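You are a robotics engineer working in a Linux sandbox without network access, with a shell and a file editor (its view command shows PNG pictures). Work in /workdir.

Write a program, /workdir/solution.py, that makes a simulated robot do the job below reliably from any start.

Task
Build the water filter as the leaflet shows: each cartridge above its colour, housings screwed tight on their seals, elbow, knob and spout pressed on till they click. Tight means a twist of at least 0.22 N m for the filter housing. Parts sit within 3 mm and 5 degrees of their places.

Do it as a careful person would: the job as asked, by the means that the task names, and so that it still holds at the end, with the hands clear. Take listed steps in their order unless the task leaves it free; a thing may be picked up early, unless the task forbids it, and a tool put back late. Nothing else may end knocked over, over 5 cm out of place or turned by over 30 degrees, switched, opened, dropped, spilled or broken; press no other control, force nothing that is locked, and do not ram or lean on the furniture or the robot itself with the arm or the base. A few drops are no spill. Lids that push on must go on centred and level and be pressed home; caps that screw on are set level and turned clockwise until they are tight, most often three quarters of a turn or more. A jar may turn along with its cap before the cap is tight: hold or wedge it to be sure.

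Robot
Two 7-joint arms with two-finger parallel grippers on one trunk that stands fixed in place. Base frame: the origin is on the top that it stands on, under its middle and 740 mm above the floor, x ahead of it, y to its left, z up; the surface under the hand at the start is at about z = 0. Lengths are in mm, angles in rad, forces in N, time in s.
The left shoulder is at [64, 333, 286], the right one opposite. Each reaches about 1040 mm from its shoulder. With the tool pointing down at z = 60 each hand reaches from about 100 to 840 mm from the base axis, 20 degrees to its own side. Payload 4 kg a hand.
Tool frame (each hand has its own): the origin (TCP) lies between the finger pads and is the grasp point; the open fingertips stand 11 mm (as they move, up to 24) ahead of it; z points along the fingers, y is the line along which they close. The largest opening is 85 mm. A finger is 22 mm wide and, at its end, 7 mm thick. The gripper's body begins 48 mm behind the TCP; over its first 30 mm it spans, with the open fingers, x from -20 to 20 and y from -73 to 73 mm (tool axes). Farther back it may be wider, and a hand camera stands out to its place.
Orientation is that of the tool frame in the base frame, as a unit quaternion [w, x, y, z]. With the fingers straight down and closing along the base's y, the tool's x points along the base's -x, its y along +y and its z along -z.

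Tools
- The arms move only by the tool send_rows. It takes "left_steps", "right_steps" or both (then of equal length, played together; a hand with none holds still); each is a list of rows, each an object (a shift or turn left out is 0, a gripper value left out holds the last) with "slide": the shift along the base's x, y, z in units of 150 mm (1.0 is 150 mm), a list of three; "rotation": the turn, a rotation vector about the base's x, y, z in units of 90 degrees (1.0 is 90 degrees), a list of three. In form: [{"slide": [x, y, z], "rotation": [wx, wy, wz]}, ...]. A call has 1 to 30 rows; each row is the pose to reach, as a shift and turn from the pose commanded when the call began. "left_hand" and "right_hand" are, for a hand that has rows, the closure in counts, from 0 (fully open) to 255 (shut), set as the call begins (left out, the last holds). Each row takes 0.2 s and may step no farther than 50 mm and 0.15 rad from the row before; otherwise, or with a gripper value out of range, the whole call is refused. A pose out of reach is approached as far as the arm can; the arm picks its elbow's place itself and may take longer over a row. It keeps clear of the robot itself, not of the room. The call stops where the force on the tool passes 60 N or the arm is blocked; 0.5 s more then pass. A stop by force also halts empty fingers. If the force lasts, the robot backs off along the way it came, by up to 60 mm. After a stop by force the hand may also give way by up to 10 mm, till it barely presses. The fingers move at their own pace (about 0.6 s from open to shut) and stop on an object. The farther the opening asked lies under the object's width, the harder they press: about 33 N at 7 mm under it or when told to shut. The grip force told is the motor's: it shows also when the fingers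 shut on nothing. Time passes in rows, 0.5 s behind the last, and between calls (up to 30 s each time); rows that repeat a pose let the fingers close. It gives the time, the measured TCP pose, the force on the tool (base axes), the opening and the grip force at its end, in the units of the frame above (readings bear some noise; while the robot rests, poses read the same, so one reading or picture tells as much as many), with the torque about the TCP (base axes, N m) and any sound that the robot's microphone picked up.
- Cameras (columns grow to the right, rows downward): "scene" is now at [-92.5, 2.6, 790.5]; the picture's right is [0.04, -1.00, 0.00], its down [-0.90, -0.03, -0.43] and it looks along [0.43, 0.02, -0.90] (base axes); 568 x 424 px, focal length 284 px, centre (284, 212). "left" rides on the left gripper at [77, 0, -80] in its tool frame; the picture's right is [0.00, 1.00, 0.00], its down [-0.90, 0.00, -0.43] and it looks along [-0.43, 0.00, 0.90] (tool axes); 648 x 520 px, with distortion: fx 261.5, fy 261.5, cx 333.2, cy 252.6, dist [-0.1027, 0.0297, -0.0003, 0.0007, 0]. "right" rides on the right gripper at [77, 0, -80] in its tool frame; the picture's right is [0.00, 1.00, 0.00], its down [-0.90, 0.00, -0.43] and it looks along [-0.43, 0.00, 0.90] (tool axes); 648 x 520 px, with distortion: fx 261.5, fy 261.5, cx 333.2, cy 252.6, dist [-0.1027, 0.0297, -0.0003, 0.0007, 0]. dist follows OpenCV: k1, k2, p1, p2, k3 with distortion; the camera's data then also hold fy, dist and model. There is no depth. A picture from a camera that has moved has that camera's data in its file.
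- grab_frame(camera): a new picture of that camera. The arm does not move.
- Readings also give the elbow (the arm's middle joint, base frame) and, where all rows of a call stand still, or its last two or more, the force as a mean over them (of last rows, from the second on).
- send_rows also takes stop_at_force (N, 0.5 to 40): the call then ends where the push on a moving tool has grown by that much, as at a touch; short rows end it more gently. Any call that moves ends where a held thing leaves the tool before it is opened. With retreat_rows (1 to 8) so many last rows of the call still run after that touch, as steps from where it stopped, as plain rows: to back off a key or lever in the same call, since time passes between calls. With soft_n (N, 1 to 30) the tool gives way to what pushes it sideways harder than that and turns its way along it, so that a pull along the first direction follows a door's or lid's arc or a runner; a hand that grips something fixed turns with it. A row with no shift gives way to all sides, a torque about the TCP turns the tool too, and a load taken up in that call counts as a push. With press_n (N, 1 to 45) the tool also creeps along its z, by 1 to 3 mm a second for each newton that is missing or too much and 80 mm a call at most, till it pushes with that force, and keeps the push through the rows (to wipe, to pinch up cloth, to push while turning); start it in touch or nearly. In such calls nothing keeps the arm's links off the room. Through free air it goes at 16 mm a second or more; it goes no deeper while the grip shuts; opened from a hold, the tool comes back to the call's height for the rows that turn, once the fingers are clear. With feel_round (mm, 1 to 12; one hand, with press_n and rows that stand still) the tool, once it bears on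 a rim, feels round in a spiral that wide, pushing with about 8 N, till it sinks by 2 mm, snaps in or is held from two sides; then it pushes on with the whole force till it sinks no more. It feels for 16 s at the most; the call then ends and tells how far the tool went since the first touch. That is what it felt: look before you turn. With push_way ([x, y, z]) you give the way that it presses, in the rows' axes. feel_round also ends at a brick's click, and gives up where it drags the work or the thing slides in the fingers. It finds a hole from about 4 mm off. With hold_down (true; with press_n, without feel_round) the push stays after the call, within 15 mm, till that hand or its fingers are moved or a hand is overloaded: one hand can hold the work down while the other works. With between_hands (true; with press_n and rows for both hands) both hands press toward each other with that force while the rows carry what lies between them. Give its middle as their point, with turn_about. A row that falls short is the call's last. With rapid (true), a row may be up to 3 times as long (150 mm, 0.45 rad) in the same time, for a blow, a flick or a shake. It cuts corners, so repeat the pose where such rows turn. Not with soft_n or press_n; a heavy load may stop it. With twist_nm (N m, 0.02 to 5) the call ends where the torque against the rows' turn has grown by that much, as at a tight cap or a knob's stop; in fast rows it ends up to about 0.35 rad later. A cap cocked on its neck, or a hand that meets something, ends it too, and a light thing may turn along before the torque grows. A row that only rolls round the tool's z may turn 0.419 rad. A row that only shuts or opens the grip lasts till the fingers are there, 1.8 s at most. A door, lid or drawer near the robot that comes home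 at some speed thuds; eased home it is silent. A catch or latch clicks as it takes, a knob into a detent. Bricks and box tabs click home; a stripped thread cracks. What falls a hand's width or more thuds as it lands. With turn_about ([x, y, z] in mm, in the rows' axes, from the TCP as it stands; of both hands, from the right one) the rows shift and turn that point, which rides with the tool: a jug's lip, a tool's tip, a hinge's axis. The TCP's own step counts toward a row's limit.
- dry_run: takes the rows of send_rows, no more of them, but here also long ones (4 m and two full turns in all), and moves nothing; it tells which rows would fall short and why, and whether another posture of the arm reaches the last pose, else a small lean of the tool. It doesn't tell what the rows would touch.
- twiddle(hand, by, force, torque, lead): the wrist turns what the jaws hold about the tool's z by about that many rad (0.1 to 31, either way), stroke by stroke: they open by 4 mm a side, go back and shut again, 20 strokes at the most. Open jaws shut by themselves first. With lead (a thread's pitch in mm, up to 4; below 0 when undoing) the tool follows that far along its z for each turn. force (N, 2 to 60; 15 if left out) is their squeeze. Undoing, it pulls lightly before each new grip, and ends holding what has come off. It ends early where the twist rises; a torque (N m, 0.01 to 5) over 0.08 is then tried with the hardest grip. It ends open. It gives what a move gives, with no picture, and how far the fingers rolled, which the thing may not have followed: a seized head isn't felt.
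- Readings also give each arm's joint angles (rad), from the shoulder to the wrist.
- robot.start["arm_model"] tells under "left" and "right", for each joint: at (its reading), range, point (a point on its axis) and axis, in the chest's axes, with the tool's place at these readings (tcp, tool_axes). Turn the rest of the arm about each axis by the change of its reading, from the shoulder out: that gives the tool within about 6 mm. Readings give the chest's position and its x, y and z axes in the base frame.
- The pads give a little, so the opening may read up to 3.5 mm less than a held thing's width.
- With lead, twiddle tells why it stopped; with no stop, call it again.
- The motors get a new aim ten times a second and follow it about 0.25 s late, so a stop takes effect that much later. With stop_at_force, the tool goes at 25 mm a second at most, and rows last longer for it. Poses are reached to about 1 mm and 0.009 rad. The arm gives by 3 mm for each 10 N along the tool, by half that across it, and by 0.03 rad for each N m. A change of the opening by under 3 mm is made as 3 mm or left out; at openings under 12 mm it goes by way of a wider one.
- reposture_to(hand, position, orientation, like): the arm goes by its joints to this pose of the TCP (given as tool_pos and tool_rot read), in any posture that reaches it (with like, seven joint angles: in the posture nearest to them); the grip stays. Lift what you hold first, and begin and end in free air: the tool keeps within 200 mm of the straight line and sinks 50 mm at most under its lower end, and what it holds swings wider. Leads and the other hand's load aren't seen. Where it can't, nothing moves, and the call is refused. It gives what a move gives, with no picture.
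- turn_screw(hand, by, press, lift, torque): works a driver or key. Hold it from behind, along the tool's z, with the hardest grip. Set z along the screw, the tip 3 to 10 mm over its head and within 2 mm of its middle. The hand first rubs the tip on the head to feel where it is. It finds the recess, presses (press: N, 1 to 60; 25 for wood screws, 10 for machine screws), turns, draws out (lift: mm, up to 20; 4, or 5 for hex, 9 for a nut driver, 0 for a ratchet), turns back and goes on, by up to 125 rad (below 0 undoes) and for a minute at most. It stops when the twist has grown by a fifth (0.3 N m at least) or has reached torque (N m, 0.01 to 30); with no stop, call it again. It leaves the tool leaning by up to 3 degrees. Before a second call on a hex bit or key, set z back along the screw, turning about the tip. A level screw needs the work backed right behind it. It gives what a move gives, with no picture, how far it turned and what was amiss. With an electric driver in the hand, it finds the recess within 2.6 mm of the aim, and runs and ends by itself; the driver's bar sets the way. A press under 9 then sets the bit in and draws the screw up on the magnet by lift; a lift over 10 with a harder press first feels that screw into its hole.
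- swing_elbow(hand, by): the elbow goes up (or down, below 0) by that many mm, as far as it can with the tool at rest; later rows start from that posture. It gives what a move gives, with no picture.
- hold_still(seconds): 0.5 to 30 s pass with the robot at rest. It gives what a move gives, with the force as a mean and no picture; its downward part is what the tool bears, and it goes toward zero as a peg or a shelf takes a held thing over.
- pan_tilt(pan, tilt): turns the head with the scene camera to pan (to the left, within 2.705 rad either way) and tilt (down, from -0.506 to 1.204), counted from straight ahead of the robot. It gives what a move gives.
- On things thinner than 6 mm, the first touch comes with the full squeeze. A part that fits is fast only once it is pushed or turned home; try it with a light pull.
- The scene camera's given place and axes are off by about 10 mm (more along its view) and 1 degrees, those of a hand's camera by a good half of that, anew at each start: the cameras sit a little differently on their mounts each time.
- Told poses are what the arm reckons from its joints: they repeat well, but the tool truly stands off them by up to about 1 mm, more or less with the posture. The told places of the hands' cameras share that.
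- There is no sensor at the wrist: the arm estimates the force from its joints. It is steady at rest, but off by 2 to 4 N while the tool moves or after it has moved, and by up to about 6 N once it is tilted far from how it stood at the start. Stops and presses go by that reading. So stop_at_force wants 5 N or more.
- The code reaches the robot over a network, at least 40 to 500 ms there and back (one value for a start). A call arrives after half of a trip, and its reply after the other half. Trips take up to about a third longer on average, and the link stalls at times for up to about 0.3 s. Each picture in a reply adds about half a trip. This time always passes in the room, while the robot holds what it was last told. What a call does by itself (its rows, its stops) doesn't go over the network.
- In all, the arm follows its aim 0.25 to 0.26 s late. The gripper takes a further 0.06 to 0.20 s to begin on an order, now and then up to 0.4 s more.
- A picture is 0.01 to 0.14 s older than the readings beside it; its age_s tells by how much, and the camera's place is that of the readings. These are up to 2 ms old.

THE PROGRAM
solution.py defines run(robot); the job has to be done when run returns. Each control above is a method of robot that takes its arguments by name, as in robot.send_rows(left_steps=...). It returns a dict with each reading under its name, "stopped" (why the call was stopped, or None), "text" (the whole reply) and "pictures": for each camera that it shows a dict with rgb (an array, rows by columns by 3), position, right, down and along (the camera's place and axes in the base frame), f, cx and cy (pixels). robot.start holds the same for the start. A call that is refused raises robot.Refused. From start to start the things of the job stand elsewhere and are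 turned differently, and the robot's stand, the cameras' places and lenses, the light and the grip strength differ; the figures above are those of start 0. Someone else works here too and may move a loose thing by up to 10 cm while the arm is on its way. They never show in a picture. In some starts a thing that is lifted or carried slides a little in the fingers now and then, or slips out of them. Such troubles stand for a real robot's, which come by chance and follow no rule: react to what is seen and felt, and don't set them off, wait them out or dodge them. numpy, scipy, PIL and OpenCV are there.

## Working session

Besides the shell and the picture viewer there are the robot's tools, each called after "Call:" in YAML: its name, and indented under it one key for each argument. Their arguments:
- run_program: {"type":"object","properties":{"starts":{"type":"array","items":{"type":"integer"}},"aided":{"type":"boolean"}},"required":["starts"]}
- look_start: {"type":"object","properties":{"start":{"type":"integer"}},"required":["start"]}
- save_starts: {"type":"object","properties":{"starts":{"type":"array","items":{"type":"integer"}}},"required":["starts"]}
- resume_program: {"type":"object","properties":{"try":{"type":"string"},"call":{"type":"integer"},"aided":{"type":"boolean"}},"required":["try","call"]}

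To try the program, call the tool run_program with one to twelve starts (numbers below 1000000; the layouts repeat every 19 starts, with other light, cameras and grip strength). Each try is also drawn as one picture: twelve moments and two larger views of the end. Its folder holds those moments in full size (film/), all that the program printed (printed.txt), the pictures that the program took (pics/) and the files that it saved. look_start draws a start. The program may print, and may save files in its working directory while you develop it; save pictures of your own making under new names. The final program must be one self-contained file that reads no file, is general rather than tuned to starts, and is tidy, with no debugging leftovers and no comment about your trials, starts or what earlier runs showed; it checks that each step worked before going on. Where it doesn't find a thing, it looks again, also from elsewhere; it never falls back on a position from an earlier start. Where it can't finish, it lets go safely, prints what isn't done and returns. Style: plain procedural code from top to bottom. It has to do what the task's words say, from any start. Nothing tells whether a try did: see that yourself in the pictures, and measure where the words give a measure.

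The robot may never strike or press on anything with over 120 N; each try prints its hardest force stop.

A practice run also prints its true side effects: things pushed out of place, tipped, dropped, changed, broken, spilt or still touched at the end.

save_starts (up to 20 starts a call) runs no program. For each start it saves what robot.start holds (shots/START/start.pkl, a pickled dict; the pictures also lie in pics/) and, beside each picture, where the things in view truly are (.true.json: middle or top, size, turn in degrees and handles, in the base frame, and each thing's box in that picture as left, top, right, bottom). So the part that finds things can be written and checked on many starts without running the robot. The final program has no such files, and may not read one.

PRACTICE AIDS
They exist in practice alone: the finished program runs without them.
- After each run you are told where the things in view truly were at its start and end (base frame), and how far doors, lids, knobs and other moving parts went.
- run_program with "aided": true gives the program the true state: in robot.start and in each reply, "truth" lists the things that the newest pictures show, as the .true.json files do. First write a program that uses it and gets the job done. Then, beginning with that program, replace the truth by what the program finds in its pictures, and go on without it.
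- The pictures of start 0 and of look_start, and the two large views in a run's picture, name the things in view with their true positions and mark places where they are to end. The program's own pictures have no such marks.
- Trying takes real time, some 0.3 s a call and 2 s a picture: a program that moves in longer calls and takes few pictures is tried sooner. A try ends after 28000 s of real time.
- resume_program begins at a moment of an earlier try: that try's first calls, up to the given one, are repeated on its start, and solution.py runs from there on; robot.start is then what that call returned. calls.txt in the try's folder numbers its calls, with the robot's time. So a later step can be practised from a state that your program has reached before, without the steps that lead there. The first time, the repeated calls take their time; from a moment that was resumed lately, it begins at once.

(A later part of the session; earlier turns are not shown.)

```bash
cd /workdir; awk '$1>=560' runs/066_start140/dbg.txt | grep -v "guess\|twiddle" | grep -n "SETBACK\|spout" | cut -c1-200 | head -60; echo; grep "turn \|seated spout\|SETBACK" runs/066_start139/dbg.txt runs/066_start142/dbg.txt | cut -c1-200; grep -B3 -A3 "SETBACK the spout" runs/066_start145/dbg.txt | grep -v guess | cut -c1-200
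```

```text
18: 641 p640 1247.7 SETBACK no clear way for the left arm
96: 903 p903 1768.8 move spout right (0, 45, 0, 270) open 47.0 last True cost 5.2
97: 918 p918 1797.9 confirm spout 0.52 at 159.3,69.5,8.4 tilt 93.8 yaw 95.0 | err -0.7,-0.5,-0.6 true tilt 94 yaw 17.0
98: 920 p920 1800.2 confirm spout 0.68 at 159.7,70.5,8.4 tilt 93.7 yaw 95.4 | err -0.3,0.5,-0.6 true tilt 94 yaw 17.0
100: 923 p923 1804.8 confirm spout 0.53 at 159.0,69.6,8.1 tilt 93.3 yaw 95.7 | err -0.0,-0.4,-0.9 true tilt 94 yaw 23.0
101: 923 p923 1804.8 looks spout 0.00 at 158.4,69.6,6.2 tilt 93.4 yaw 95.7 | err -0.6,-0.4,-2.8 true tilt 94 yaw 23.0
102: 925 p925 1807.6 held 33 prior spout 0.44 at 159.0,69.3,57.8 tilt 93.2 yaw 95.8 | err -0.0,-0.7,-0.2 true tilt 94 yaw 23.0
103: 925 p925 1807.6 SLID spout 0.70 at 156.8,69.0,49.0 tilt 93.4 yaw 95.5 | err -2.2,-1.0,-9.0 true tilt 94 yaw 23.0
104: 943 p943 1842.5 held 33 prior spout 0.75 at 364.9,-85.6,136.8 tilt 0.2 yaw -179.9 | err 0.9,9.4,-1.2 true tilt 1 yaw -91.0
106: 946 p946 1848.9 held 33 prior spout 0.78 at 365.1,-85.0,124.2 tilt 0.2 yaw -179.8 | err 1.1,10.0,-0.8 true tilt 1 yaw -90.0
117: 965 p946 1905.0 SETBACK the spout did not click
118: 966 p946 1906.8 move spout right (1, 50, 0, 300) open 47.0 last True cost 4.5
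119: 970 p970 1912.9 confirm spout 0.33 at 363.7,-83.1,100.8 tilt 0.6 yaw 179.2 | err 50.7,101.9,88.8 true tilt 90 yaw -30.0
120: 970 p970 1912.9 SETBACK the spout is not where it was
123: 998 p998 1954.1   standing spout 0.26 at 378.2,-109.2,99.0 tilt 4.9 yaw -106.6 | err 65.2,75.8,87.0 true tilt 90 yaw -30.0
124: 998 p998 1954.1 taken 1.39 True spout 0.00 at 313.1,-185.0,11.5 tilt 90.4 yaw -130.5 | err 0.1,0.0,-0.5 true tilt 90 yaw -30.0
125: 998 p998 1954.1 refound spout 1.00 at 313.1,-185.0,11.5 tilt 90.4 yaw -130.5 | err 0.1,0.0,-0.5 true tilt 90 yaw -30.0
126: 998 p998 1954.1 move spout right (0, 45, 0, 270) open 47.0 last True cost 6.6
127:1014 p1014 2007.9 confirm spout 0.76 at 313.1,-184.5,10.8 tilt 91.6 yaw -130.6 | err 0.1,0.5,-1.2 true tilt 90 yaw -30.0
128:1016 p1016 2010.3 confirm spout 0.67 at 313.3,-185.0,10.6 tilt 90.8 yaw -130.8 | err 0.3,-0.0,-1.4 true tilt 90 yaw -30.0
130:1019 p1019 2014.0 confirm spout 0.75 at 313.2,-185.4,10.2 tilt 88.6 yaw -130.7 | err 0.2,-0.4,-1.8 true tilt 89 yaw -16.0
131:1019 p1019 2014.0 looks spout 0.00 at 313.2,-185.5,9.9 tilt 88.6 yaw -130.7 | err 0.2,-0.5,-2.1 true tilt 89 yaw -16.0
132:1021 p1021 2017.0 held 33 prior spout 0.69 at 313.1,-184.7,59.6 tilt 88.6 yaw -130.7 | err 0.1,0.3,-1.4 true tilt 90 yaw -15.0
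133:1021 p1021 2017.0 SLID spout 0.80 at 313.3,-184.6,60.7 tilt 88.4 yaw -130.2 | err 0.3,0.4,-0.3 true tilt 90 yaw -15.0
134:1032 p1032 2038.9 held 33 prior spout 0.72 at 364.7,-85.3,137.3 tilt 0.2 yaw -179.9 | err 0.7,0.7,0.3 true tilt 1 yaw -90.0
136:1035 p1035 2046.2 held 33 prior spout 0.69 at 364.7,-84.3,123.8 tilt 0.2 yaw -179.7 | err 0.7,0.7,-0.2 true tilt 1 yaw -90.0
140:1073 p1073 2110.3 turn spout 0.84 at 365.0,-84.8,100.8 tilt 0.1 yaw -179.7 | err -0.0,0.2,-0.2 true tilt 0 yaw -89.0
142:1074 p1074 2110.3 seated spout 0.00 at 365.6,-84.7,101.1 tilt 0.0 yaw -179.3 | err 0.6,0.3,0.1 true tilt 0 yaw -89.0

runs/066_start139/dbg.txt: 659 p659 1311.3 SETBACK the housing is not where it was
runs/066_start139/dbg.txt: 939 p939 1855.0 turn elbow 0.83 at 356.0,252.8,57.6 tilt 0.0 yaw -179.1 | err 0.0,-0.2,0.6 true tilt 0 yaw -89.0
runs/066_start139/dbg.txt:1081 p1081 2131.9 turn spout 0.78 at 366.1,-36.7,101.9 tilt 0.1 yaw -178.7 | err -0.9,0.3,0.9 true tilt 0 yaw -86.0
runs/066_start139/dbg.txt:1082 p1082 2131.9 seated spout 0.00 at 366.2,-35.5,101.1 tilt 0.0 yaw -179.4 | err -0.8,1.5,0.1 true tilt 0 yaw -86.0
runs/066_start142/dbg.txt: 637 p637 1243.8 SETBACK the housing is not where it was
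runs/066_start142/dbg.txt: 926 p926 1795.3 turn elbow 0.75 at 354.2,203.0,57.4 tilt 0.0 yaw -178.5 | err 0.2,-0.0,0.4 true tilt 0 yaw -88.0
runs/066_start142/dbg.txt:1036 p1036 1989.5 turn spout 0.84 at 367.2,-84.9,100.8 tilt 0.2 yaw -176.7 | err 0.2,0.1,-0.2 true tilt 0 yaw -87.0
runs/066_start142/dbg.txt:1088 p1088 2070.6 turn spout 0.84 at 367.4,-83.9,100.7 tilt 0.2 yaw -179.1 | err 0.4,0.1,-0.3 true tilt 0 yaw -90.0
runs/066_start142/dbg.txt:1089 p1089 2070.6 seated spout 0.00 at 367.0,-83.0,101.0 tilt 0.0 yaw 179.9 | err 0.0,1.0,0.0 true tilt 0 yaw -90.0
 901 p901 1840.2 seated elbow 0.00 at 356.7,403.5,57.0 tilt 0.0 yaw -180.0 | err 0.7,0.5,0.0 true tilt 0 yaw -90.0
 901 p901 1840.2 move spout left (0, 90, 180, 270) open 47.0 last False cost 14.0
 909 p909 1870.0 confirm spout 0.39 at 449.3,40.3,9.2 tilt 93.6 yaw 103.5 | err 1.3,-2.7,0.2 true tilt 94 yaw 21.0
 909 p909 1870.0 SETBACK the spout is not where it was
 953 p953 1945.3 confirm filter base 0.76 at 364.9,259.9,25.0 tilt 0.0 yaw 0.0 | err -0.1,-0.1,0.0 true tilt 0 yaw -90.0
 953 p953 1945.3 confirm seal board 0.85 at 249.1,255.9,12.0 tilt 0.0 yaw -6.9 | err 0.1,-1.1,0.0 true tilt 0 yaw -97.0
```

```bash
cd /workdir/dev; cat /tmp/o1.txt /tmp/o2.txt | tail -80; cat /tmp/bash_jobs.1000/309f8e619059/rc; wc -l src/*.py; cat mk.sh
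```

```text
0 seal:r0(6) seal:r0(5) seal:r0(5) white:r0(1) black:r20(1) orang:r20(1) housi:l75(11)r0(1)[22s] housi:r90(17)l60(9)r0(1)[19s] housi:l75(17)l45(9)r0(1)[12s] knob:r0(1) elbow:r30(13)r0(2) spout:r45(6)
1 seal:r0(5) seal:r0(5) seal:l0(6) white:l0(1) black:r0(1) orang:r0(1) housi:r60(9)l0(1)[15s] housi:r60(10)l0(1) housi:r60(13)l0(1) knob:l20(2) elbow:r90(24)r90(24)r45(15)l0(4)[33s] spout:l90(36)r75(8)[20s]
2 seal:l0(6) seal:l0(5) seal:l0(5) white:l20(1) black:r0(1) orang:l0(1) housi:l75(10)l0(2)[17s] housi:l75(11)l0(2)[12s] housi:r120(20)l60(10)r0(2)[12s] knob:l0(2) elbow:r110(21)l45(11)r0(2)[21s] spout:r45(5)
3 seal:l0(6) seal:l0(6) seal:l0(6) white:l0(1) black:l40(2) orang:l0(1) housi:l60(9)l0(1)[21s] housi:l90(17)r35(9)l0(1)[21s] housi:l120(19)r60(9)l0(1)[17s] knob:l32(3) elbow:l90(25)l30(12)l0(3)[17s] spout:l45(5)
4 seal:r0(5) seal:r0(5) seal:r0(5) white:l20(2) black:l0(1) orang:r0(1) housi:l45(8)r0(1)[9s] housi:l60(10)r0(1) housi:r75(12)l0(2) knob:l0(1) elbow:l30(11)l0(1) spout:r45(5)
5 seal:r0(5) seal:r0(5) seal:r0(5) white:r0(1) black:l0(1) orang:l0(1) housi:r45(8)l0(1)[10s] housi:l45(9)l0(1) housi:r60(10)l0(1) knob:l0(1) elbow:l90(20)r45(12)l0(2)[28s] spout:l105(19)r45(5)[8s]
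6 seal:r0(5) seal:r0(5) seal:r0(5) white:r0(1) black:r0(1) orang:r0(1) housi:l75(13)r0(1)[14s] housi:l75(14)l0(2)[10s] housi:l60(15)r0(1) knob:r0(1) elbow:l65(15)r0(2) spout:r75(15)r45(5)[12s]
10 seal:r0(6) seal:r0(6) seal:r0(5) white:r20(2) black:l0(1) orang:l0(1) housi:r35(9)l0(1)[11s] housi:l60(10)r0(1) housi:r60(11)r0(1) knob:r20(2) elbow:l90(25)r45(13)l0(3)[22s] spout:l45(8)
11 seal:l0(6) seal:r0(6) seal:r0(5) white:r0(1) black:r0(1) orang:r0(1) housi:l45(9)r0(1)[19s] housi:l60(10)r0(1)[11s] housi:r105(18)r35(9)r0(1)[13s] knob:l0(2) elbow:l45(12)r0(2) spout:r45(5)
12 seal:l0(6) seal:l0(6) seal:l0(6) white:l0(1) black:r0(2) orang:l0(1) housi:l35(8)l0(1)[15s] housi:l60(9)r0(2)[12s] housi:l90(17)l35(8)l0(1)[13s] knob:r20(2) elbow:l90(20)l30(11)l0(2)[24s] spout:l75(13)r45(4)[13s]
13 seal:l0(6) seal:l0(6) seal:l0(5) white:l0(1) black:l40(2) orang:l20(2) housi:l60(9)l0(2)[14s] housi:l75(10)l0(1)[10s] housi:r35(12)r0(1) knob:l0(1) elbow:l110(23)l45(12)r0(2)[24s] spout:r75(19)r45(6)[14s]
14 seal:r0(6) seal:r0(5) seal:r0(5) white:l0(1) black:r0(1) orang:l0(1) housi:l60(9)l0(2)[12s] housi:l60(12)r0(2)[10s] housi:l120(19)r60(10)l0(1)[11s] knob:r20(2) elbow:l30(13)l0(1) spout:r45(7)
15 seal:r0(5) seal:r0(5) seal:r0(5) white:r0(1) black:r0(1) orang:l0(1) housi:r35(10)r0(1)[13s] housi:l60(10)r0(1)[10s] housi:l60(11)r0(1) knob:r0(1) elbow:l45(12)r0(2) spout:r90(15)r45(5)[16s]
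16 seal:l0(6) seal:l0(6) seal:l0(6) white:l40(2) black:l0(1) orang:l0(1) housi:l60(11)l0(1)[13s] housi:l90(17)l45(8)l0(1)[14s] housi:l90(17)l60(8)l0(1)[11s] knob:l0(1) elbow:l65(22)r30(13)l15(3)[24s] spout:l90(14)l45(5)[15s]
17 seal:l0(6) seal:l0(6) seal:l0(6) white:l90(8)<elbow>l0(1) black:l0(1) orang:l0(1) housi:l60(10)l0(1)[10s] housi:l60(11)l0(1) housi:l75(13)l0(1) knob:l0(1) elbow:r65(16)l15(3)[9s] spout:r75(8)
   183 src/10_shapes.py
   419 src/20_arms.py
   102 src/30_pictures.py
   218 src/32_fit.py
   381 src/34_find.py
   273 src/36_survey.py
   319 src/40_plan.py
   585 src/50_job.py
  2480 total
#!/bin/bash
# mk.sh -> dev build with notes;  mk.sh final -> clean build;  mk.sh X -> dev build + dev/X.py
cd /workdir
if [ "$1" = final ]; then cat dev/src/*.py | grep -v '  #dev$' > solution.py; else cat dev/src/*.py dev/dbg.py > solution.py; [ -n "$1" ] && cat dev/$1.py >> solution.py; fi
python -c "import ast;ast.parse(open('solution.py').read())"cat: /tmp/bash_jobs.1000/309f8e619059/rc: No such file or directory
```

```bash
cd /workdir/dev; cat src/50_job.py
```

```text
# ---------------------------------------------------------------- handling parts

DOWN = [0, 0, -1]
# How high above its place a part first meets it.
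ENTRY = {"seal": 8, "cartridge": 16, "housing": 6, "knob": 12, "elbow": 14, "spout": 14}


def refind(hand, thing):
    """Measures a part from where the hand is; gives up the approach if it or a neighbour has been moved."""
    view = look(hand)
    moved = [other for other in S.things if other.kind in TAKES and other.pose is not None and other.seat is None
             and other is not thing and seems_gone(other, view)]
    before = middle_of(thing.kind, thing.pose)
    least = 0.3 if thing.kind == "cartridge" else 0.42  # a cartridge's caps show faintly
    if not confirm(thing, [view], least=least) or wrong_way_round(thing, thing.pose, [view]):
        moved.append(thing)
    ray = unit(before - eye(view)[:3, 3])
    along = (middle_of(thing.kind, thing.pose) - before) @ ray
    if ray[2] > -0.67 and abs(along) < 5:  # a low view tells little of how far off the part is
        thing.pose = shift(*-along * ray) @ thing.pose
    for other in moved:
        lose(other)
    if moved:
        raise Setback(f"the {moved[0].name} is not where it was")


def pick_up(thing, pick):
    """Looks at a part again on the way to it, grips it, checks the grip, and lifts it."""
    hand, grip = pick.hand, pick.grip
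    S.hand = hand
    set_width(hand, pick.opening)
    travel(hand, pick.joints, back(thing.pose @ pick.hold, 50))
    for distance in (25, 0):
        refind(hand, thing)
        tool = back(thing.pose @ pick.hold, distance)
        stopped = glide(hand, tool, 6, stop_at_force=25)["stopped"]
        if stopped and np.linalg.norm(tool_pose(hand)[:3, 3] - tool[:3, 3]) > 3:
            lose(thing)
            raise Setback(f"the hand met something on its way to the {thing.name}")
    if thing.kind == "seal" and abs(pick.hold[2, 1]) < 0.1:  # the fingertips just touch what the seal lies on
        glide(hand, back(tool, -2), 1)
        send(hand, [(max(tool_pose(hand)[2, 3] - back(tool, -2)[2, 3], 0) * UP, np.zeros(3))])
    set_width(hand, 0)
    if abs(width_of(hand) - grip.width - 1) > 4:
        set_width(hand, pick.opening)
        lose(thing)
        raise Setback(f"the {thing.name} was not gripped as meant")
    view, tool = look(hand), tool_pose(hand)
    thing.pose, thing.width = tool @ inverse(pick.hold), width_of(hand)
    if thing.kind != "seal":  # a seal centres itself between the pads
        confirm(thing, [view], 1)
    thing.in_hand = thing.looks = inverse(tool) @ thing.pose
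    thing.pose, thing.fallen, thing.taken_at, S.held[hand], S.clicked = None, False, tool, thing, False
    if thing.kind != "seal":
        thing.looks = fit_held(hand, view, thing.in_hand)[0]
    note("looks", thing, tool @ thing.looks, 0)  #dev
    glide(hand, shift(z=50) @ tool, 8)


def fit_held(hand, view, start, slip=(0, 0, 0), swing=0.5):
    """Fits the held part's pose in the tool's frame, from a start that has slipped between the pads: along x and z,
    and about y. Also gives the share of its outline that fits, less a toll for how far it has slipped."""
    thing, tool = S.held[hand], tool_pose(hand)
    pinch = shift(z=tip_reach(thing.width) - 8)
    slipped = pinch @ shift(slip[0], 0, slip[1]) @ turn("y", slip[2]) @ inverse(pinch) @ start
    pose, share = fit([view], thing, tool @ slipped, [1, 0.3, 1, 0.3, swing, 0.3], (6, 4, 3, 2, 2), tool @ pinch)
    change = inverse(tool @ pinch) @ pose @ inverse(thing.looks) @ pinch
    toll = min(0.01 * np.linalg.norm(change[:3, 3]), 0.08) + min(0.02 * angle_between(change[:3, 2], UP), 0.14)
    return inverse(tool) @ pose, share - toll


def measure_seal(hand, view):
    """Looks how a held seal has swung about the place where it is pinched."""
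    seal, tool = S.held[hand], tool_pose(hand)
    pinch = tool @ shift(z=tip_reach(7) - 2.5)
    fits = [fit([view], seal, pinch @ turn("x", swing) @ inverse(pinch) @ tool @ seal.looks, [0.3, 0.3, 0.4, 6, 3, 2],
                (6, 4, 3, 2, 2), pinch) for swing in (0, -8, 8)]
    pose, share = best_of(fits)
    note("held prior", seal, tool @ seal.looks, 0)  #dev
    note("held fit", seal, pose, share)  #dev
    if share > 0.6:
        seal.in_hand, view.held = inverse(tool) @ pose, [(seal, pose)]


def measure_held(hand, view):
    """Looks whether the part has slid or swung between the fingers since it was gripped, and allows for that."""
    thing, tool = S.held[hand], tool_pose(hand)
    if thing.kind == "seal":
        return measure_seal(hand, view)
    if not edges_of(view, thing, tool @ thing.looks, 2):  # it is hidden
        return
    unmoved = fit([view], thing, tool @ thing.looks, np.full(6, 0.01), (2,))[1]
    fits = [fit_held(hand, view, thing.looks)]
    for reach, enough in ((6, 0.8), (24, 0.5)):
        if max(unmoved, best_of(fits)[1]) < enough:
            slides = range(-reach, reach + 1, 6)
            fits += [fit_held(hand, view, thing.looks, (x, z, 0))
                     for x, z in product(slides, slides) if 0 < np.hypot(x, z) < reach + 4]
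            fits += [fit_held(hand, view, start, (0, 0, way * angle), 2) for start in (thing.looks, best_of(fits)[0])
                     for angle in (0.7, 2, 4, 7, 14, 22) for way in (1, -1)]
    looks, share = best_of(fits)
    note(f"held {len(fits)} prior", thing, tool @ thing.in_hand, unmoved)  #dev
    if share > max(unmoved + 0.08, 0.3 + 0.012 * apart(thing.kind, looks, thing.looks)):
        thing.in_hand, thing.looks = looks @ inverse(thing.looks) @ thing.in_hand, looks
        view.held = [(thing, tool @ looks)]
        note("SLID", thing, tool @ thing.in_hand, share)  #dev


def carry(hand, targets, costs, support, tries=2):
    """Takes the held part over the best of the targets, lines it up just above it, and gives that target."""
    thing = S.held[hand]
    measure_held(hand, look(hand))
    put = choose_put(hand, thing, thing.in_hand, thing.width, targets, costs)
    if not put:
        raise Setback(f"the {thing.name} cannot be put down as it is held")
    target = put.target
    travel(hand, put.joints, shift(z=RISE[thing.kind]) @ target @ inverse(thing.in_hand))
    if support is None and thing.kind not in ROUND and target[2, 2] > 0.9:
        support = S.board
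    low = ENTRY[thing.kind] * (support is not None) + 4
    for height in (low + 4, low):
        view = look(hand)
        measure_held(hand, view)
        if support:
            before = support.pose
            seen = confirm(support, [view], 0.7, 0.3)
            if not seen and not (tries and relocate(support)):
                raise Setback(f"the {support.name} is not where it was")
            target = support.pose @ inverse(before) @ target
            if not seen:
                return carry(hand, [target], np.zeros(1), support, tries - 1)
        tool = target @ inverse(thing.in_hand)
        glide(hand, shift(z=max(tool_pose(hand)[2, 3] - tool[2, 3], height)) @ tool)
        glide(hand, shift(z=height) @ tool, 8)
    return target, support


def height_over(hand, target):
    """How far the held part still is above the target."""
    return (tool_pose(hand) @ S.held[hand].in_hand)[2, 3] - target[2, 3]


def press(hand, force, **options):
    send(hand, stand_still(8), press_n=force, push_way=DOWN, **options)


def lower(hand, target, into_hole):
    """Sets the held part down, feeling for the hole if it meets a rim."""
    thing = S.held[hand]
    glide(hand, shift(z=-1) @ target @ inverse(thing.in_hand), 1.5, stop_at_force=8)
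    if height_over(hand, target) > 1.5 and not S.clicked:
        press(hand, 6)
    if into_hole and height_over(hand, target) > ENTRY[thing.kind] / 2 and not S.clicked:
        press(hand, 10, feel_round=5)
    if height_over(hand, target) > 8 and not S.clicked:
        measure_held(hand, look(hand))
        if height_over(hand, target) > 8:
            raise Setback(f"the {thing.name} does not go down into its place")


def let_go(hand, pose, spare=10):
    thing, S.held[hand] = S.held[hand], None
    thing.pose = pose
    set_width(hand, thing.width + spare)


def draw_back(hand):
    glide(hand, back(tool_pose(hand), 50), 10)


def set_aside(hand, targets, costs):
    """Leaves the held part at one of these resting places."""
    thing = S.held[hand]
    target, support = carry(hand, targets, costs, None)
    try:
        lower(hand, target, support is not None)
    except Setback:
        S.furniture.append(rod(target[:3, 3] * [1, 1, 0], target[:3, 3] + 10 * UP, 25))  # something unseen stands there
        raise
    let_go(hand, shift(z=-target[2, 3]) @ target if thing.kind == "seal" else target)
    draw_back(hand)
    if thing.kind == "spout" and support:
        thing.pose = fit_standing([look(hand)], thing, [target])[0]
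    refind(hand, thing)


def shove_clear(thing):
    """Shoves a part that is hemmed in out into the open. It then has to be found anew."""
    shove = plan_shove(thing)
    if not shove:
        lose(thing)
        raise Setback(f"no grip found for the {thing.name}")
    note(f"shove {shove.hand} {shove.slide} {shove.opening}", thing, thing.pose, 0)  #dev
    hand = S.hand = shove.hand
    set_width(hand, shove.opening)
    travel(hand, shove.joints, back(shove.tool, 50))
    if not glide(hand, shove.tool, 6, stop_at_force=15)["stopped"]:
        glide(hand, shift(*shove.slide) @ shove.tool, 6, stop_at_force=15)
        glide(hand, shift(*-4 * unit(shove.slide)) @ tool_pose(hand))
        thing.pose = shift(*tool_pose(hand)[:2, 3] - shove.tool[:2, 3]) @ thing.pose
    draw_back(hand)
    lose(thing)


def get_clear():
    """After a setback: takes the working hand out of what it was in, and sets down what it holds."""
    hand = S.hand
    thing, tool = S.held[hand], tool_pose(hand)
    if thing:
        if tool[2, 3] < 250:
            glide(hand, shift(z=RISE[thing.kind]) @ tool, 8)
        set_aside(hand, *resting_places(thing, thing.taken_at @ thing.in_hand))
    elif tool[2, 3] < 200:
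        goals = np.array([back(tool, distance) for distance in (50, 35, 20)])
        joints = converge(hand, np.tile(joints_of(hand), (len(goals), 1)), goals, 6)[0]
        clear = all_gaps(hand, joints, carried_balls(hand), BESIDE[hand]).min(1) > 0
        if clear.any():
            glide(hand, goals[np.argmax(clear)], 10)


def give_up():
    """Leaves the hands empty; a part that finds no resting place is set down on what is under it."""
    try:
        get_clear()
    except Setback:
        hand = S.hand
        if S.held[hand]:
            glide(hand, shift(z=-tool_pose(hand)[2, 3]) @ tool_pose(hand), 5, stop_at_force=8)
            let_go(hand, None)
        draw_back(hand)


# ---------------------------------------------------------------- seating parts

def seal_as_it_lies(hand, seal):
    """How a seal is seen round its neck, flat on the deck or hung askew on the rim, and how well that fits."""
    view = look(hand)
    confirm(S.base, [view], 1)
    fits = [fit([view], seal, seal.pose, [0.7, 0.7, 0.3, 0.3, 0.3, 0.1], (4, 3, 2, 2))]
    for angle, (out, up, tilt) in product(range(0, 360, 45), ((0, 10, 14), (-3, 13.5, 24))):
        hung = seal.pose @ turn("z", angle) @ shift(out, 0, up) @ turn("y", -tilt) @ shift(z=-2.7)
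        fits.append(fit([view], seal, hung, [1, 1, 2, 6, 6, 0.1], (4, 3, 2, 2)))
    note(f"flat {fits[0][1]:.2f}", seal, *best_of(fits))  #dev
    return best_of(fits)


def pat(hand, seal, angle):
    """Presses a seal's high side, which lies in that direction, down to the rim, then outward and on down the neck."""
    ways = list(product((0, 180), (0, -15, 15)))
    tips = shift(*seal.pose[:3, 3] + 45 * UP) @ turn("z", angle + 90)
    tools = [back(tips @ turn("z", flip) @ turn("y", 180 - tilt), tip_reach(38)) for flip, tilt in ways]
    set_width(hand, 38)
    if go_to_one_of(hand, tools, [abs(tilt) / 3 for _, tilt in ways], 5):
        above = tool_pose(hand)
        glide(hand, shift(z=-28) @ above, 2.5, stop_at_force=10)
        set_width(hand, 46)
        glide(hand, shift(z=-39) @ above, 2, stop_at_force=10)
        glide(hand, shift(z=25) @ above, 10)


def pat_flat(hand, seal, pose, share):
    """Pats a seal that is seen round its neck at this pose, unless it lies flat, and checks that it then does."""
    for pats_left in (2, 1, 0):
        if share > 0.6 and middle_of("seal", pose)[2] < DECK + 5.3:
            return
        if share > 0.4 and pats_left:
            pat(hand, seal, heading(-pose[:3, 2]))
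            pose, share = seal_as_it_lies(hand, seal)
    lose(seal)
    raise Setback("the seal does not lie flat round its neck")


def seat_seal(hand, seal, target):
    """Hooks the seal's far side over the neck, draws it snug, levels it and lets it drop."""
    level = hooked(target, seal.in_hand, 0, 0)
    near_side = (level @ seal.in_hand)[2, 3] + 2.5
    last_tilt = np.clip(1.35 * (near_side - NECK_TOP + 2.5), 0, 10)  # keeps the far side under the rim
    note(f"VAR lean {np.degrees(np.arcsin(abs(seal.looks[1, 2]))):.0f} near {near_side:.1f} tilt {last_tilt:.1f}")  #dev
    for tilt, beyond, height, step in ((14, 4.5, 8, 8), (14, 4.5, 0, 2), (14, -1.5, 0, 1), (last_tilt, -3, 0, 0.5)):
        glide(hand, shift(z=height) @ hooked(target, seal.in_hand, tilt, beyond), step)
    let_go(hand, shift(z=DECK - target[2, 3]) @ target, 7)
    seal.seat = inverse(S.base.pose) @ seal.pose
    glide(hand, shift(z=65) @ level, 8)
    pat_flat(hand, seal, *seal_as_it_lies(hand, seal))


def seat_cartridge(hand, cartridge, target):
    lower(hand, target, True)
    press(hand, 8)
    let_go(hand, target)
    draw_back(hand)


def roll(hand, angle, step):
    """Turns the tool about its own axis, by that many degrees."""
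    spin, count = tool_pose(hand)[:3, 2] * np.radians(angle), int(abs(angle) / step) + 1
    return send(hand, [(np.zeros(3), spin * k / count) for k in range(1, count + 1)])


def stroke(hand, end, way):
    """Screws down (1) or undoes (-1) by one stroke. A turn of the wrist also swings the elbow, so all strokes stay
    short of the tool's pose `end`. Gives the rad turned, and whether the twist rose to that of a tight housing."""
    first = end @ turn("z", -STROKE * (way > 0))
    set_width(hand, 66)
    roll(hand, heading((inverse(tool_pose(hand)) @ first)[:3, 0]), 15)
    reply = call("twiddle", hand=hand, by=way * float(np.radians(STROKE)), force=30, torque=0.35, lead=3 * way)
    return abs(reply["fingers rolled"]), "torque asked for" in str(reply["stopped"])


def wrench(hand):
    """Turns a housing on with the hardest grip, until the wrist has borne well over the twist that counts as tight."""
    for _ in range(3):
        set_width(hand, 0)
        borne = roll(hand, 11.5, 1.5)[hand + "_torque"][2]
        eased = set_width(hand, 70)[hand + "_torque"][2]
        note(f"wrench {borne - eased:.2f}")  #dev
        if borne - eased > 0.6:
            return
        roll(hand, -11.5, 15)


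def seat_housing(hand, housing, target):
    """Sets the housing level on the thread and turns it clockwise till it is tight, which takes two turns.
    If it binds sooner, or never, it is undone again."""
    lower(hand, target, True)
    let_go(hand, target)
    grips = [target @ grip.tool for grip in grips_of("housing")[0]]
    end = min(grips, key=lambda tool: angle_between(tool[:3, 0], tool_pose(hand)[:3, 0]))
    glide(hand, end)
    rolled = binds = 0
    while binds < 3 and rolled < 20:
        angle, tight = stroke(hand, end, 1)
        rolled, binds = rolled + angle, binds + (angle < 1 or tight)
        if tight and rolled > 11.5:
            housing.pose = shift(z=-6) @ target
            wrench(hand)
            return draw_back(hand)
    for _ in range(int(min(rolled, 14) / np.radians(STROKE)) + 2):
        stroke(hand, end, -1)
    set_width(hand, 70)
    raise Setback("the housing does not come tight")


def press_till_click(hand, forces):
    for force in forces:
        if not S.clicked:
            press(hand, force)


def press_home(hand, part, target):
    """Presses a part home with the grip, and lets go.
    If the fingers slide before it clicks, presses with their tips on its shoulder."""
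    press_till_click(hand, (16, 22, 28))
    tool = tool_pose(hand)
    let_go(hand, shift(z=-1) @ target)
    draw_back(hand)
    if not S.clicked:
        if part.kind == "spout":
            tool = shift(z=38) @ target @ inverse(part.in_hand)
            glide(hand, back(tool, 50))
            glide(hand, tool, 8)
            set_width(hand, 13)
        else:
            top = target @ shift(z=points_of(part.kind)[:, 2].max())
            set_width(hand, 0)
            glide(hand, shift(*(top[:3, 3] - tool[:3, 3] - (tip_reach(0) + 4) * tool[:3, 2])) @ tool, 8)
        press_till_click(hand, (20, 30, 40))
        glide(hand, shift(z=6) @ tool_pose(hand), 3)
        set_width(hand, 35)
        draw_back(hand)
    if not S.clicked:
        raise Setback(f"the {part.name} did not click")


def turn_of(part):
    """By how many degrees a pressed-on part is seen to be turned from the way in which it should point."""
    views = look_round(*part.pose[:2, 3])
    confirm(S.base, views, 1.5)
    fits = [fit(views, part, part.pose @ turn("z", angle), [0.5, 0.5, 0.5, 0.3, 0.3, 10], (4, 3, 2, 2), part.pose)
            for angle in (0, -8, 8, -16, 16)]
    pose, share = best_of(fits)
    note("turn", part, pose, share)  #dev
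    return heading((inverse(part.pose) @ pose)[:3, 0]) * (share > 0.45)


def turn_back(hand, part, angle, joints):
    """Takes a pressed-on part as before, eases it out of its catch, turns it back by that angle and presses it home."""
    tool = part.pose @ turn("z", angle) @ inverse(part.in_hand)
    set_width(hand, part.width + 10)
    travel(hand, converge(hand, joints[None], back(tool, 50), 6)[0][0], back(tool, 50))
    glide(hand, tool, 6, stop_at_force=25)
    set_width(hand, 0)
    S.held[hand] = part
    for _ in range(5):
        if S.clicked:
            send(hand, [(2 * UP, np.zeros(3))])
    glide(hand, part.pose @ turn("z", -angle) @ inverse(part.pose) @ tool_pose(hand), 1)
    press_home(hand, part, shift(z=1) @ part.pose)


def seat_click(hand, part, target):
    """Presses a part on till it clicks, and sets it right if it then points the wrong way."""
    lower(hand, target, True)
    joints = joints_of(hand)
    press_home(hand, part, target)
    part.seat = inverse(S.base.pose) @ part.pose
    angle = 0 if part.kind in ROUND else turn_of(part)
    for _ in range(3):
        if abs(angle) > 2.5:
            turn_back(hand, part, angle, joints)
            angle = turn_of(part)
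    if abs(angle) > 4.5:
        print(f"Not done: the {part.name} is on, but turned by {abs(angle):.0f} degrees")


SEATING = {"seal": seat_seal, "cartridge": seat_cartridge, "housing": seat_housing,
           "knob": seat_click, "elbow": seat_click, "spout": seat_click}


def check_seated(hand, part):
    """Looks whether the base has shifted and, for a part that was not felt to go fast, whether it sits in its place."""
    part.seat, views = inverse(S.base.pose) @ part.pose, [look(hand)]
    if not confirm(S.base, views, 1.5):
        relocate(S.base)
    note("seated", part, part.pose, 0)  #dev
    if part.kind != "cartridge":
        return
    for again in (False, True):
        views = look_round(*part.pose[:2, 3]) if again else views
        pose, share = fit(views, part, part.pose, [1, 1, 1, 1.5, 1.5, 5], (6, 4, 3, 2, 2))
        if share > 0.35 and apart(part.kind, pose, part.pose) < 4:
            return
    lose(part)
    raise Setback(f"the {part.name} is not seen in its place")


def in_the_way(part, goal):
    """Whether a loose part lies where something is to be put."""
    balls = balls_of(part.kind)
    centres = place(part.pose, balls[:, :3]) - goal[:3, 3]
    return ((np.hypot(centres[:, 0], centres[:, 1]) - balls[:, 3] < 27) & (centres[:, 2] > -25)).any()


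def fell_into_place(parts, place_on_base):
    """Whether one of these seals has fallen round the neck. It is patted flat, unless it hangs high enough to grip."""
    seat = shift(*place_on_base[:2, 3], DECK)
    for part in parts:
        pose = part.pose
        if part.kind == "seal" and apart("seal", pose, S.base.pose @ seat) < 15:
            if angle_between(pose[:3, 2], UP) < 19 or not picks_of(part, pose):
                part.seat, part.pose = seat, S.base.pose @ seat
                pat_flat(S.hand, part, pose, 1)
                return True
    return False


def next_move(parts, goals):
    """The part, of some that are alike, that is easiest to take on to the goals, and its next move if it has one.

    Other loose parts are moved first if they are in the way, would get walled in, or leave no room for a grip.
    """
    others = [other for other in S.things if other.kind in TAKES and other.pose is not None and other.seat is None
              and other not in parts]
    for other in others:
        walled_in = parts[0].kind == "cartridge" != other.kind and gets_walled_in(other)
        move = (walled_in or in_the_way(other, goals()[0])) and plan_clearing(other)
        if move:
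            return other, move
    options, parts = [], [part for part in parts if in_the_way(part, goals()[0])] or parts
    for part in sorted(parts, key=lambda part: (part.pose[2, 2] < 0.9, distance_between(part, S.base))):
        if not any(move and move.last for _, move in options):
            options.append((part, plan_next_move(part, goals())))
    for other in sorted(others, key=lambda other: distance_between(other, parts[0])):
        if not any(move for _, move in options) and distance_between(other, parts[0]) < 130:
            options.append((other, plan_clearing(other)))
    options = [(part, move) for part, move in options if move]
    return min(options, key=lambda option: option[1].cost) if options else (parts[0], plan_clearing(parts[0]))


def install(name, place_on_base):
    """Takes one of the loose parts of that name to a place on the base and seats it. Tells whether that worked."""
    parts = [part for part in S.things if part.name == name and part.seat is None]

    def goals():
        goal = S.base.pose @ place_on_base
        return turned_round(goal) if parts[0].kind in ROUND else [goal]

    setbacks, stuck = 0, False
    for _ in range(24):
        S.doubt = 1.5 * max(setbacks - 1, 0)
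        try:
            if stuck:
                get_clear()
            stuck = False
            for part in S.things:
                if part.pose is None and (part in parts or part.last_seen is not None) and not search(part):
                    raise Setback(f"the {part.name} was not found")
            if any(part.seat is not None for part in parts) or fell_into_place(parts, place_on_base):
                return True
            part, move = next_move(parts, goals)
            if not move:
                shove_clear(part)
                continue
            hand = move.pick.hand
            note(f"move {part.name} {hand} {move.pick.grip.family} open {move.pick.opening} last {move.last} cost {move.cost:.1f}")  #dev
            pick_up(part, move.pick)
            if move.last:
                SEATING[part.kind](hand, part, carry(hand, goals(), np.zeros(len(goals())), S.base)[0])
                check_seated(hand, part)
                return True
            set_aside(hand, move.targets, move.costs)
            parts = [part] if part in parts else parts
        except Setback as why:
            print(f"{name}: {why}")
            note(f"SETBACK {why}")  #dev
            for part in parts:
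                if part.seat is not None and not S.clicked:
                    lose(part)
            setbacks, stuck = setbacks + 1, True
            if setbacks > 8:
                break
    return False


# ---------------------------------------------------------------- the job

THINGS = [("base", "filter base", ("white",)), ("board", "seal board", ("orange",)),
          *[("housing", "housing", ("blue", "bluish"))] * 3,
          *[("cartridge", f"{paint} cartridge", (paint,)) for paint in ("orange", "black", "white")],
          ("knob", "knob", ("red",)), ("elbow", "elbow", ("blue",)), *[("seal", "seal", ("black",))] * 3,
          ("spout", "spout", ("grey",))]


class Thing(Record):
    """A thing on the table. Its pose is None while it is held or lost; its seat is its pose on the base."""
    pose = in_hand = looks = taken_at = width = seat = last_seen = None
    fallen = False


def begin(robot):
    """Starts knowing nothing of where things are."""
    S.robot, S.read, S.dice = robot, dict(robot.start), np.random.default_rng(0)
    chest = np.array(robot.start["chest position"])
    S.arms = {hand: learn_arm(robot.start["arm_model"][hand], chest) for hand in HANDS}
    S.tints = {camera: [] for camera in ("scene", *HANDS)}
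    S.mounts = {camera: np.zeros(6) for camera in S.tints}
    S.things = [Thing(kind=kind, name=name, paints=paints) for kind, name, paints in THINGS]
    S.base, S.board = S.things[:2]
    S.held, S.barred = dict.fromkeys(HANDS), {hand: [] for hand in HANDS}
    S.hand, S.clutter, S.doubt, S.clicked = "left", None, 0, False


def steps_of_job(colours):
    """The leaflet's steps: each part's name and where it is let down on the base."""
    return ([("seal", shift(0, y, NECK_TOP + 0.3)) for y in NECKS]
            + [(f"{colour} cartridge", shift(0, y, DECK)) for colour, y in zip(colours, NECKS)]
            + [("housing", shift(0, y, 45)) for y in NECKS]
            + [("knob", shift(*STEM, 39)), ("elbow", shift(*INLET, 37) @ turn("z", 180)),
               ("spout", shift(*OUTLET, 37) @ turn("z", 180))])


def run(robot):
    begin(robot)
    for _ in range(3):
        try:
            find_base_from_head()
            survey()
            steps = steps_of_job(read_bars())
            break
        except Setback as why:
            print("Looking round:", why)
            note(f"SETBACK {why}")  #dev
    else:
        print("Not done: nothing is built")
        return
    while steps and install(*steps[0]):
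        steps.pop(0)
    try:
        if steps:
            print("Not done:", ", ".join(name for name, _ in steps))
            give_up()
        for hand in HANDS:
            park(hand)
    except Setback as why:
        print("Could not draw back:", why)
```

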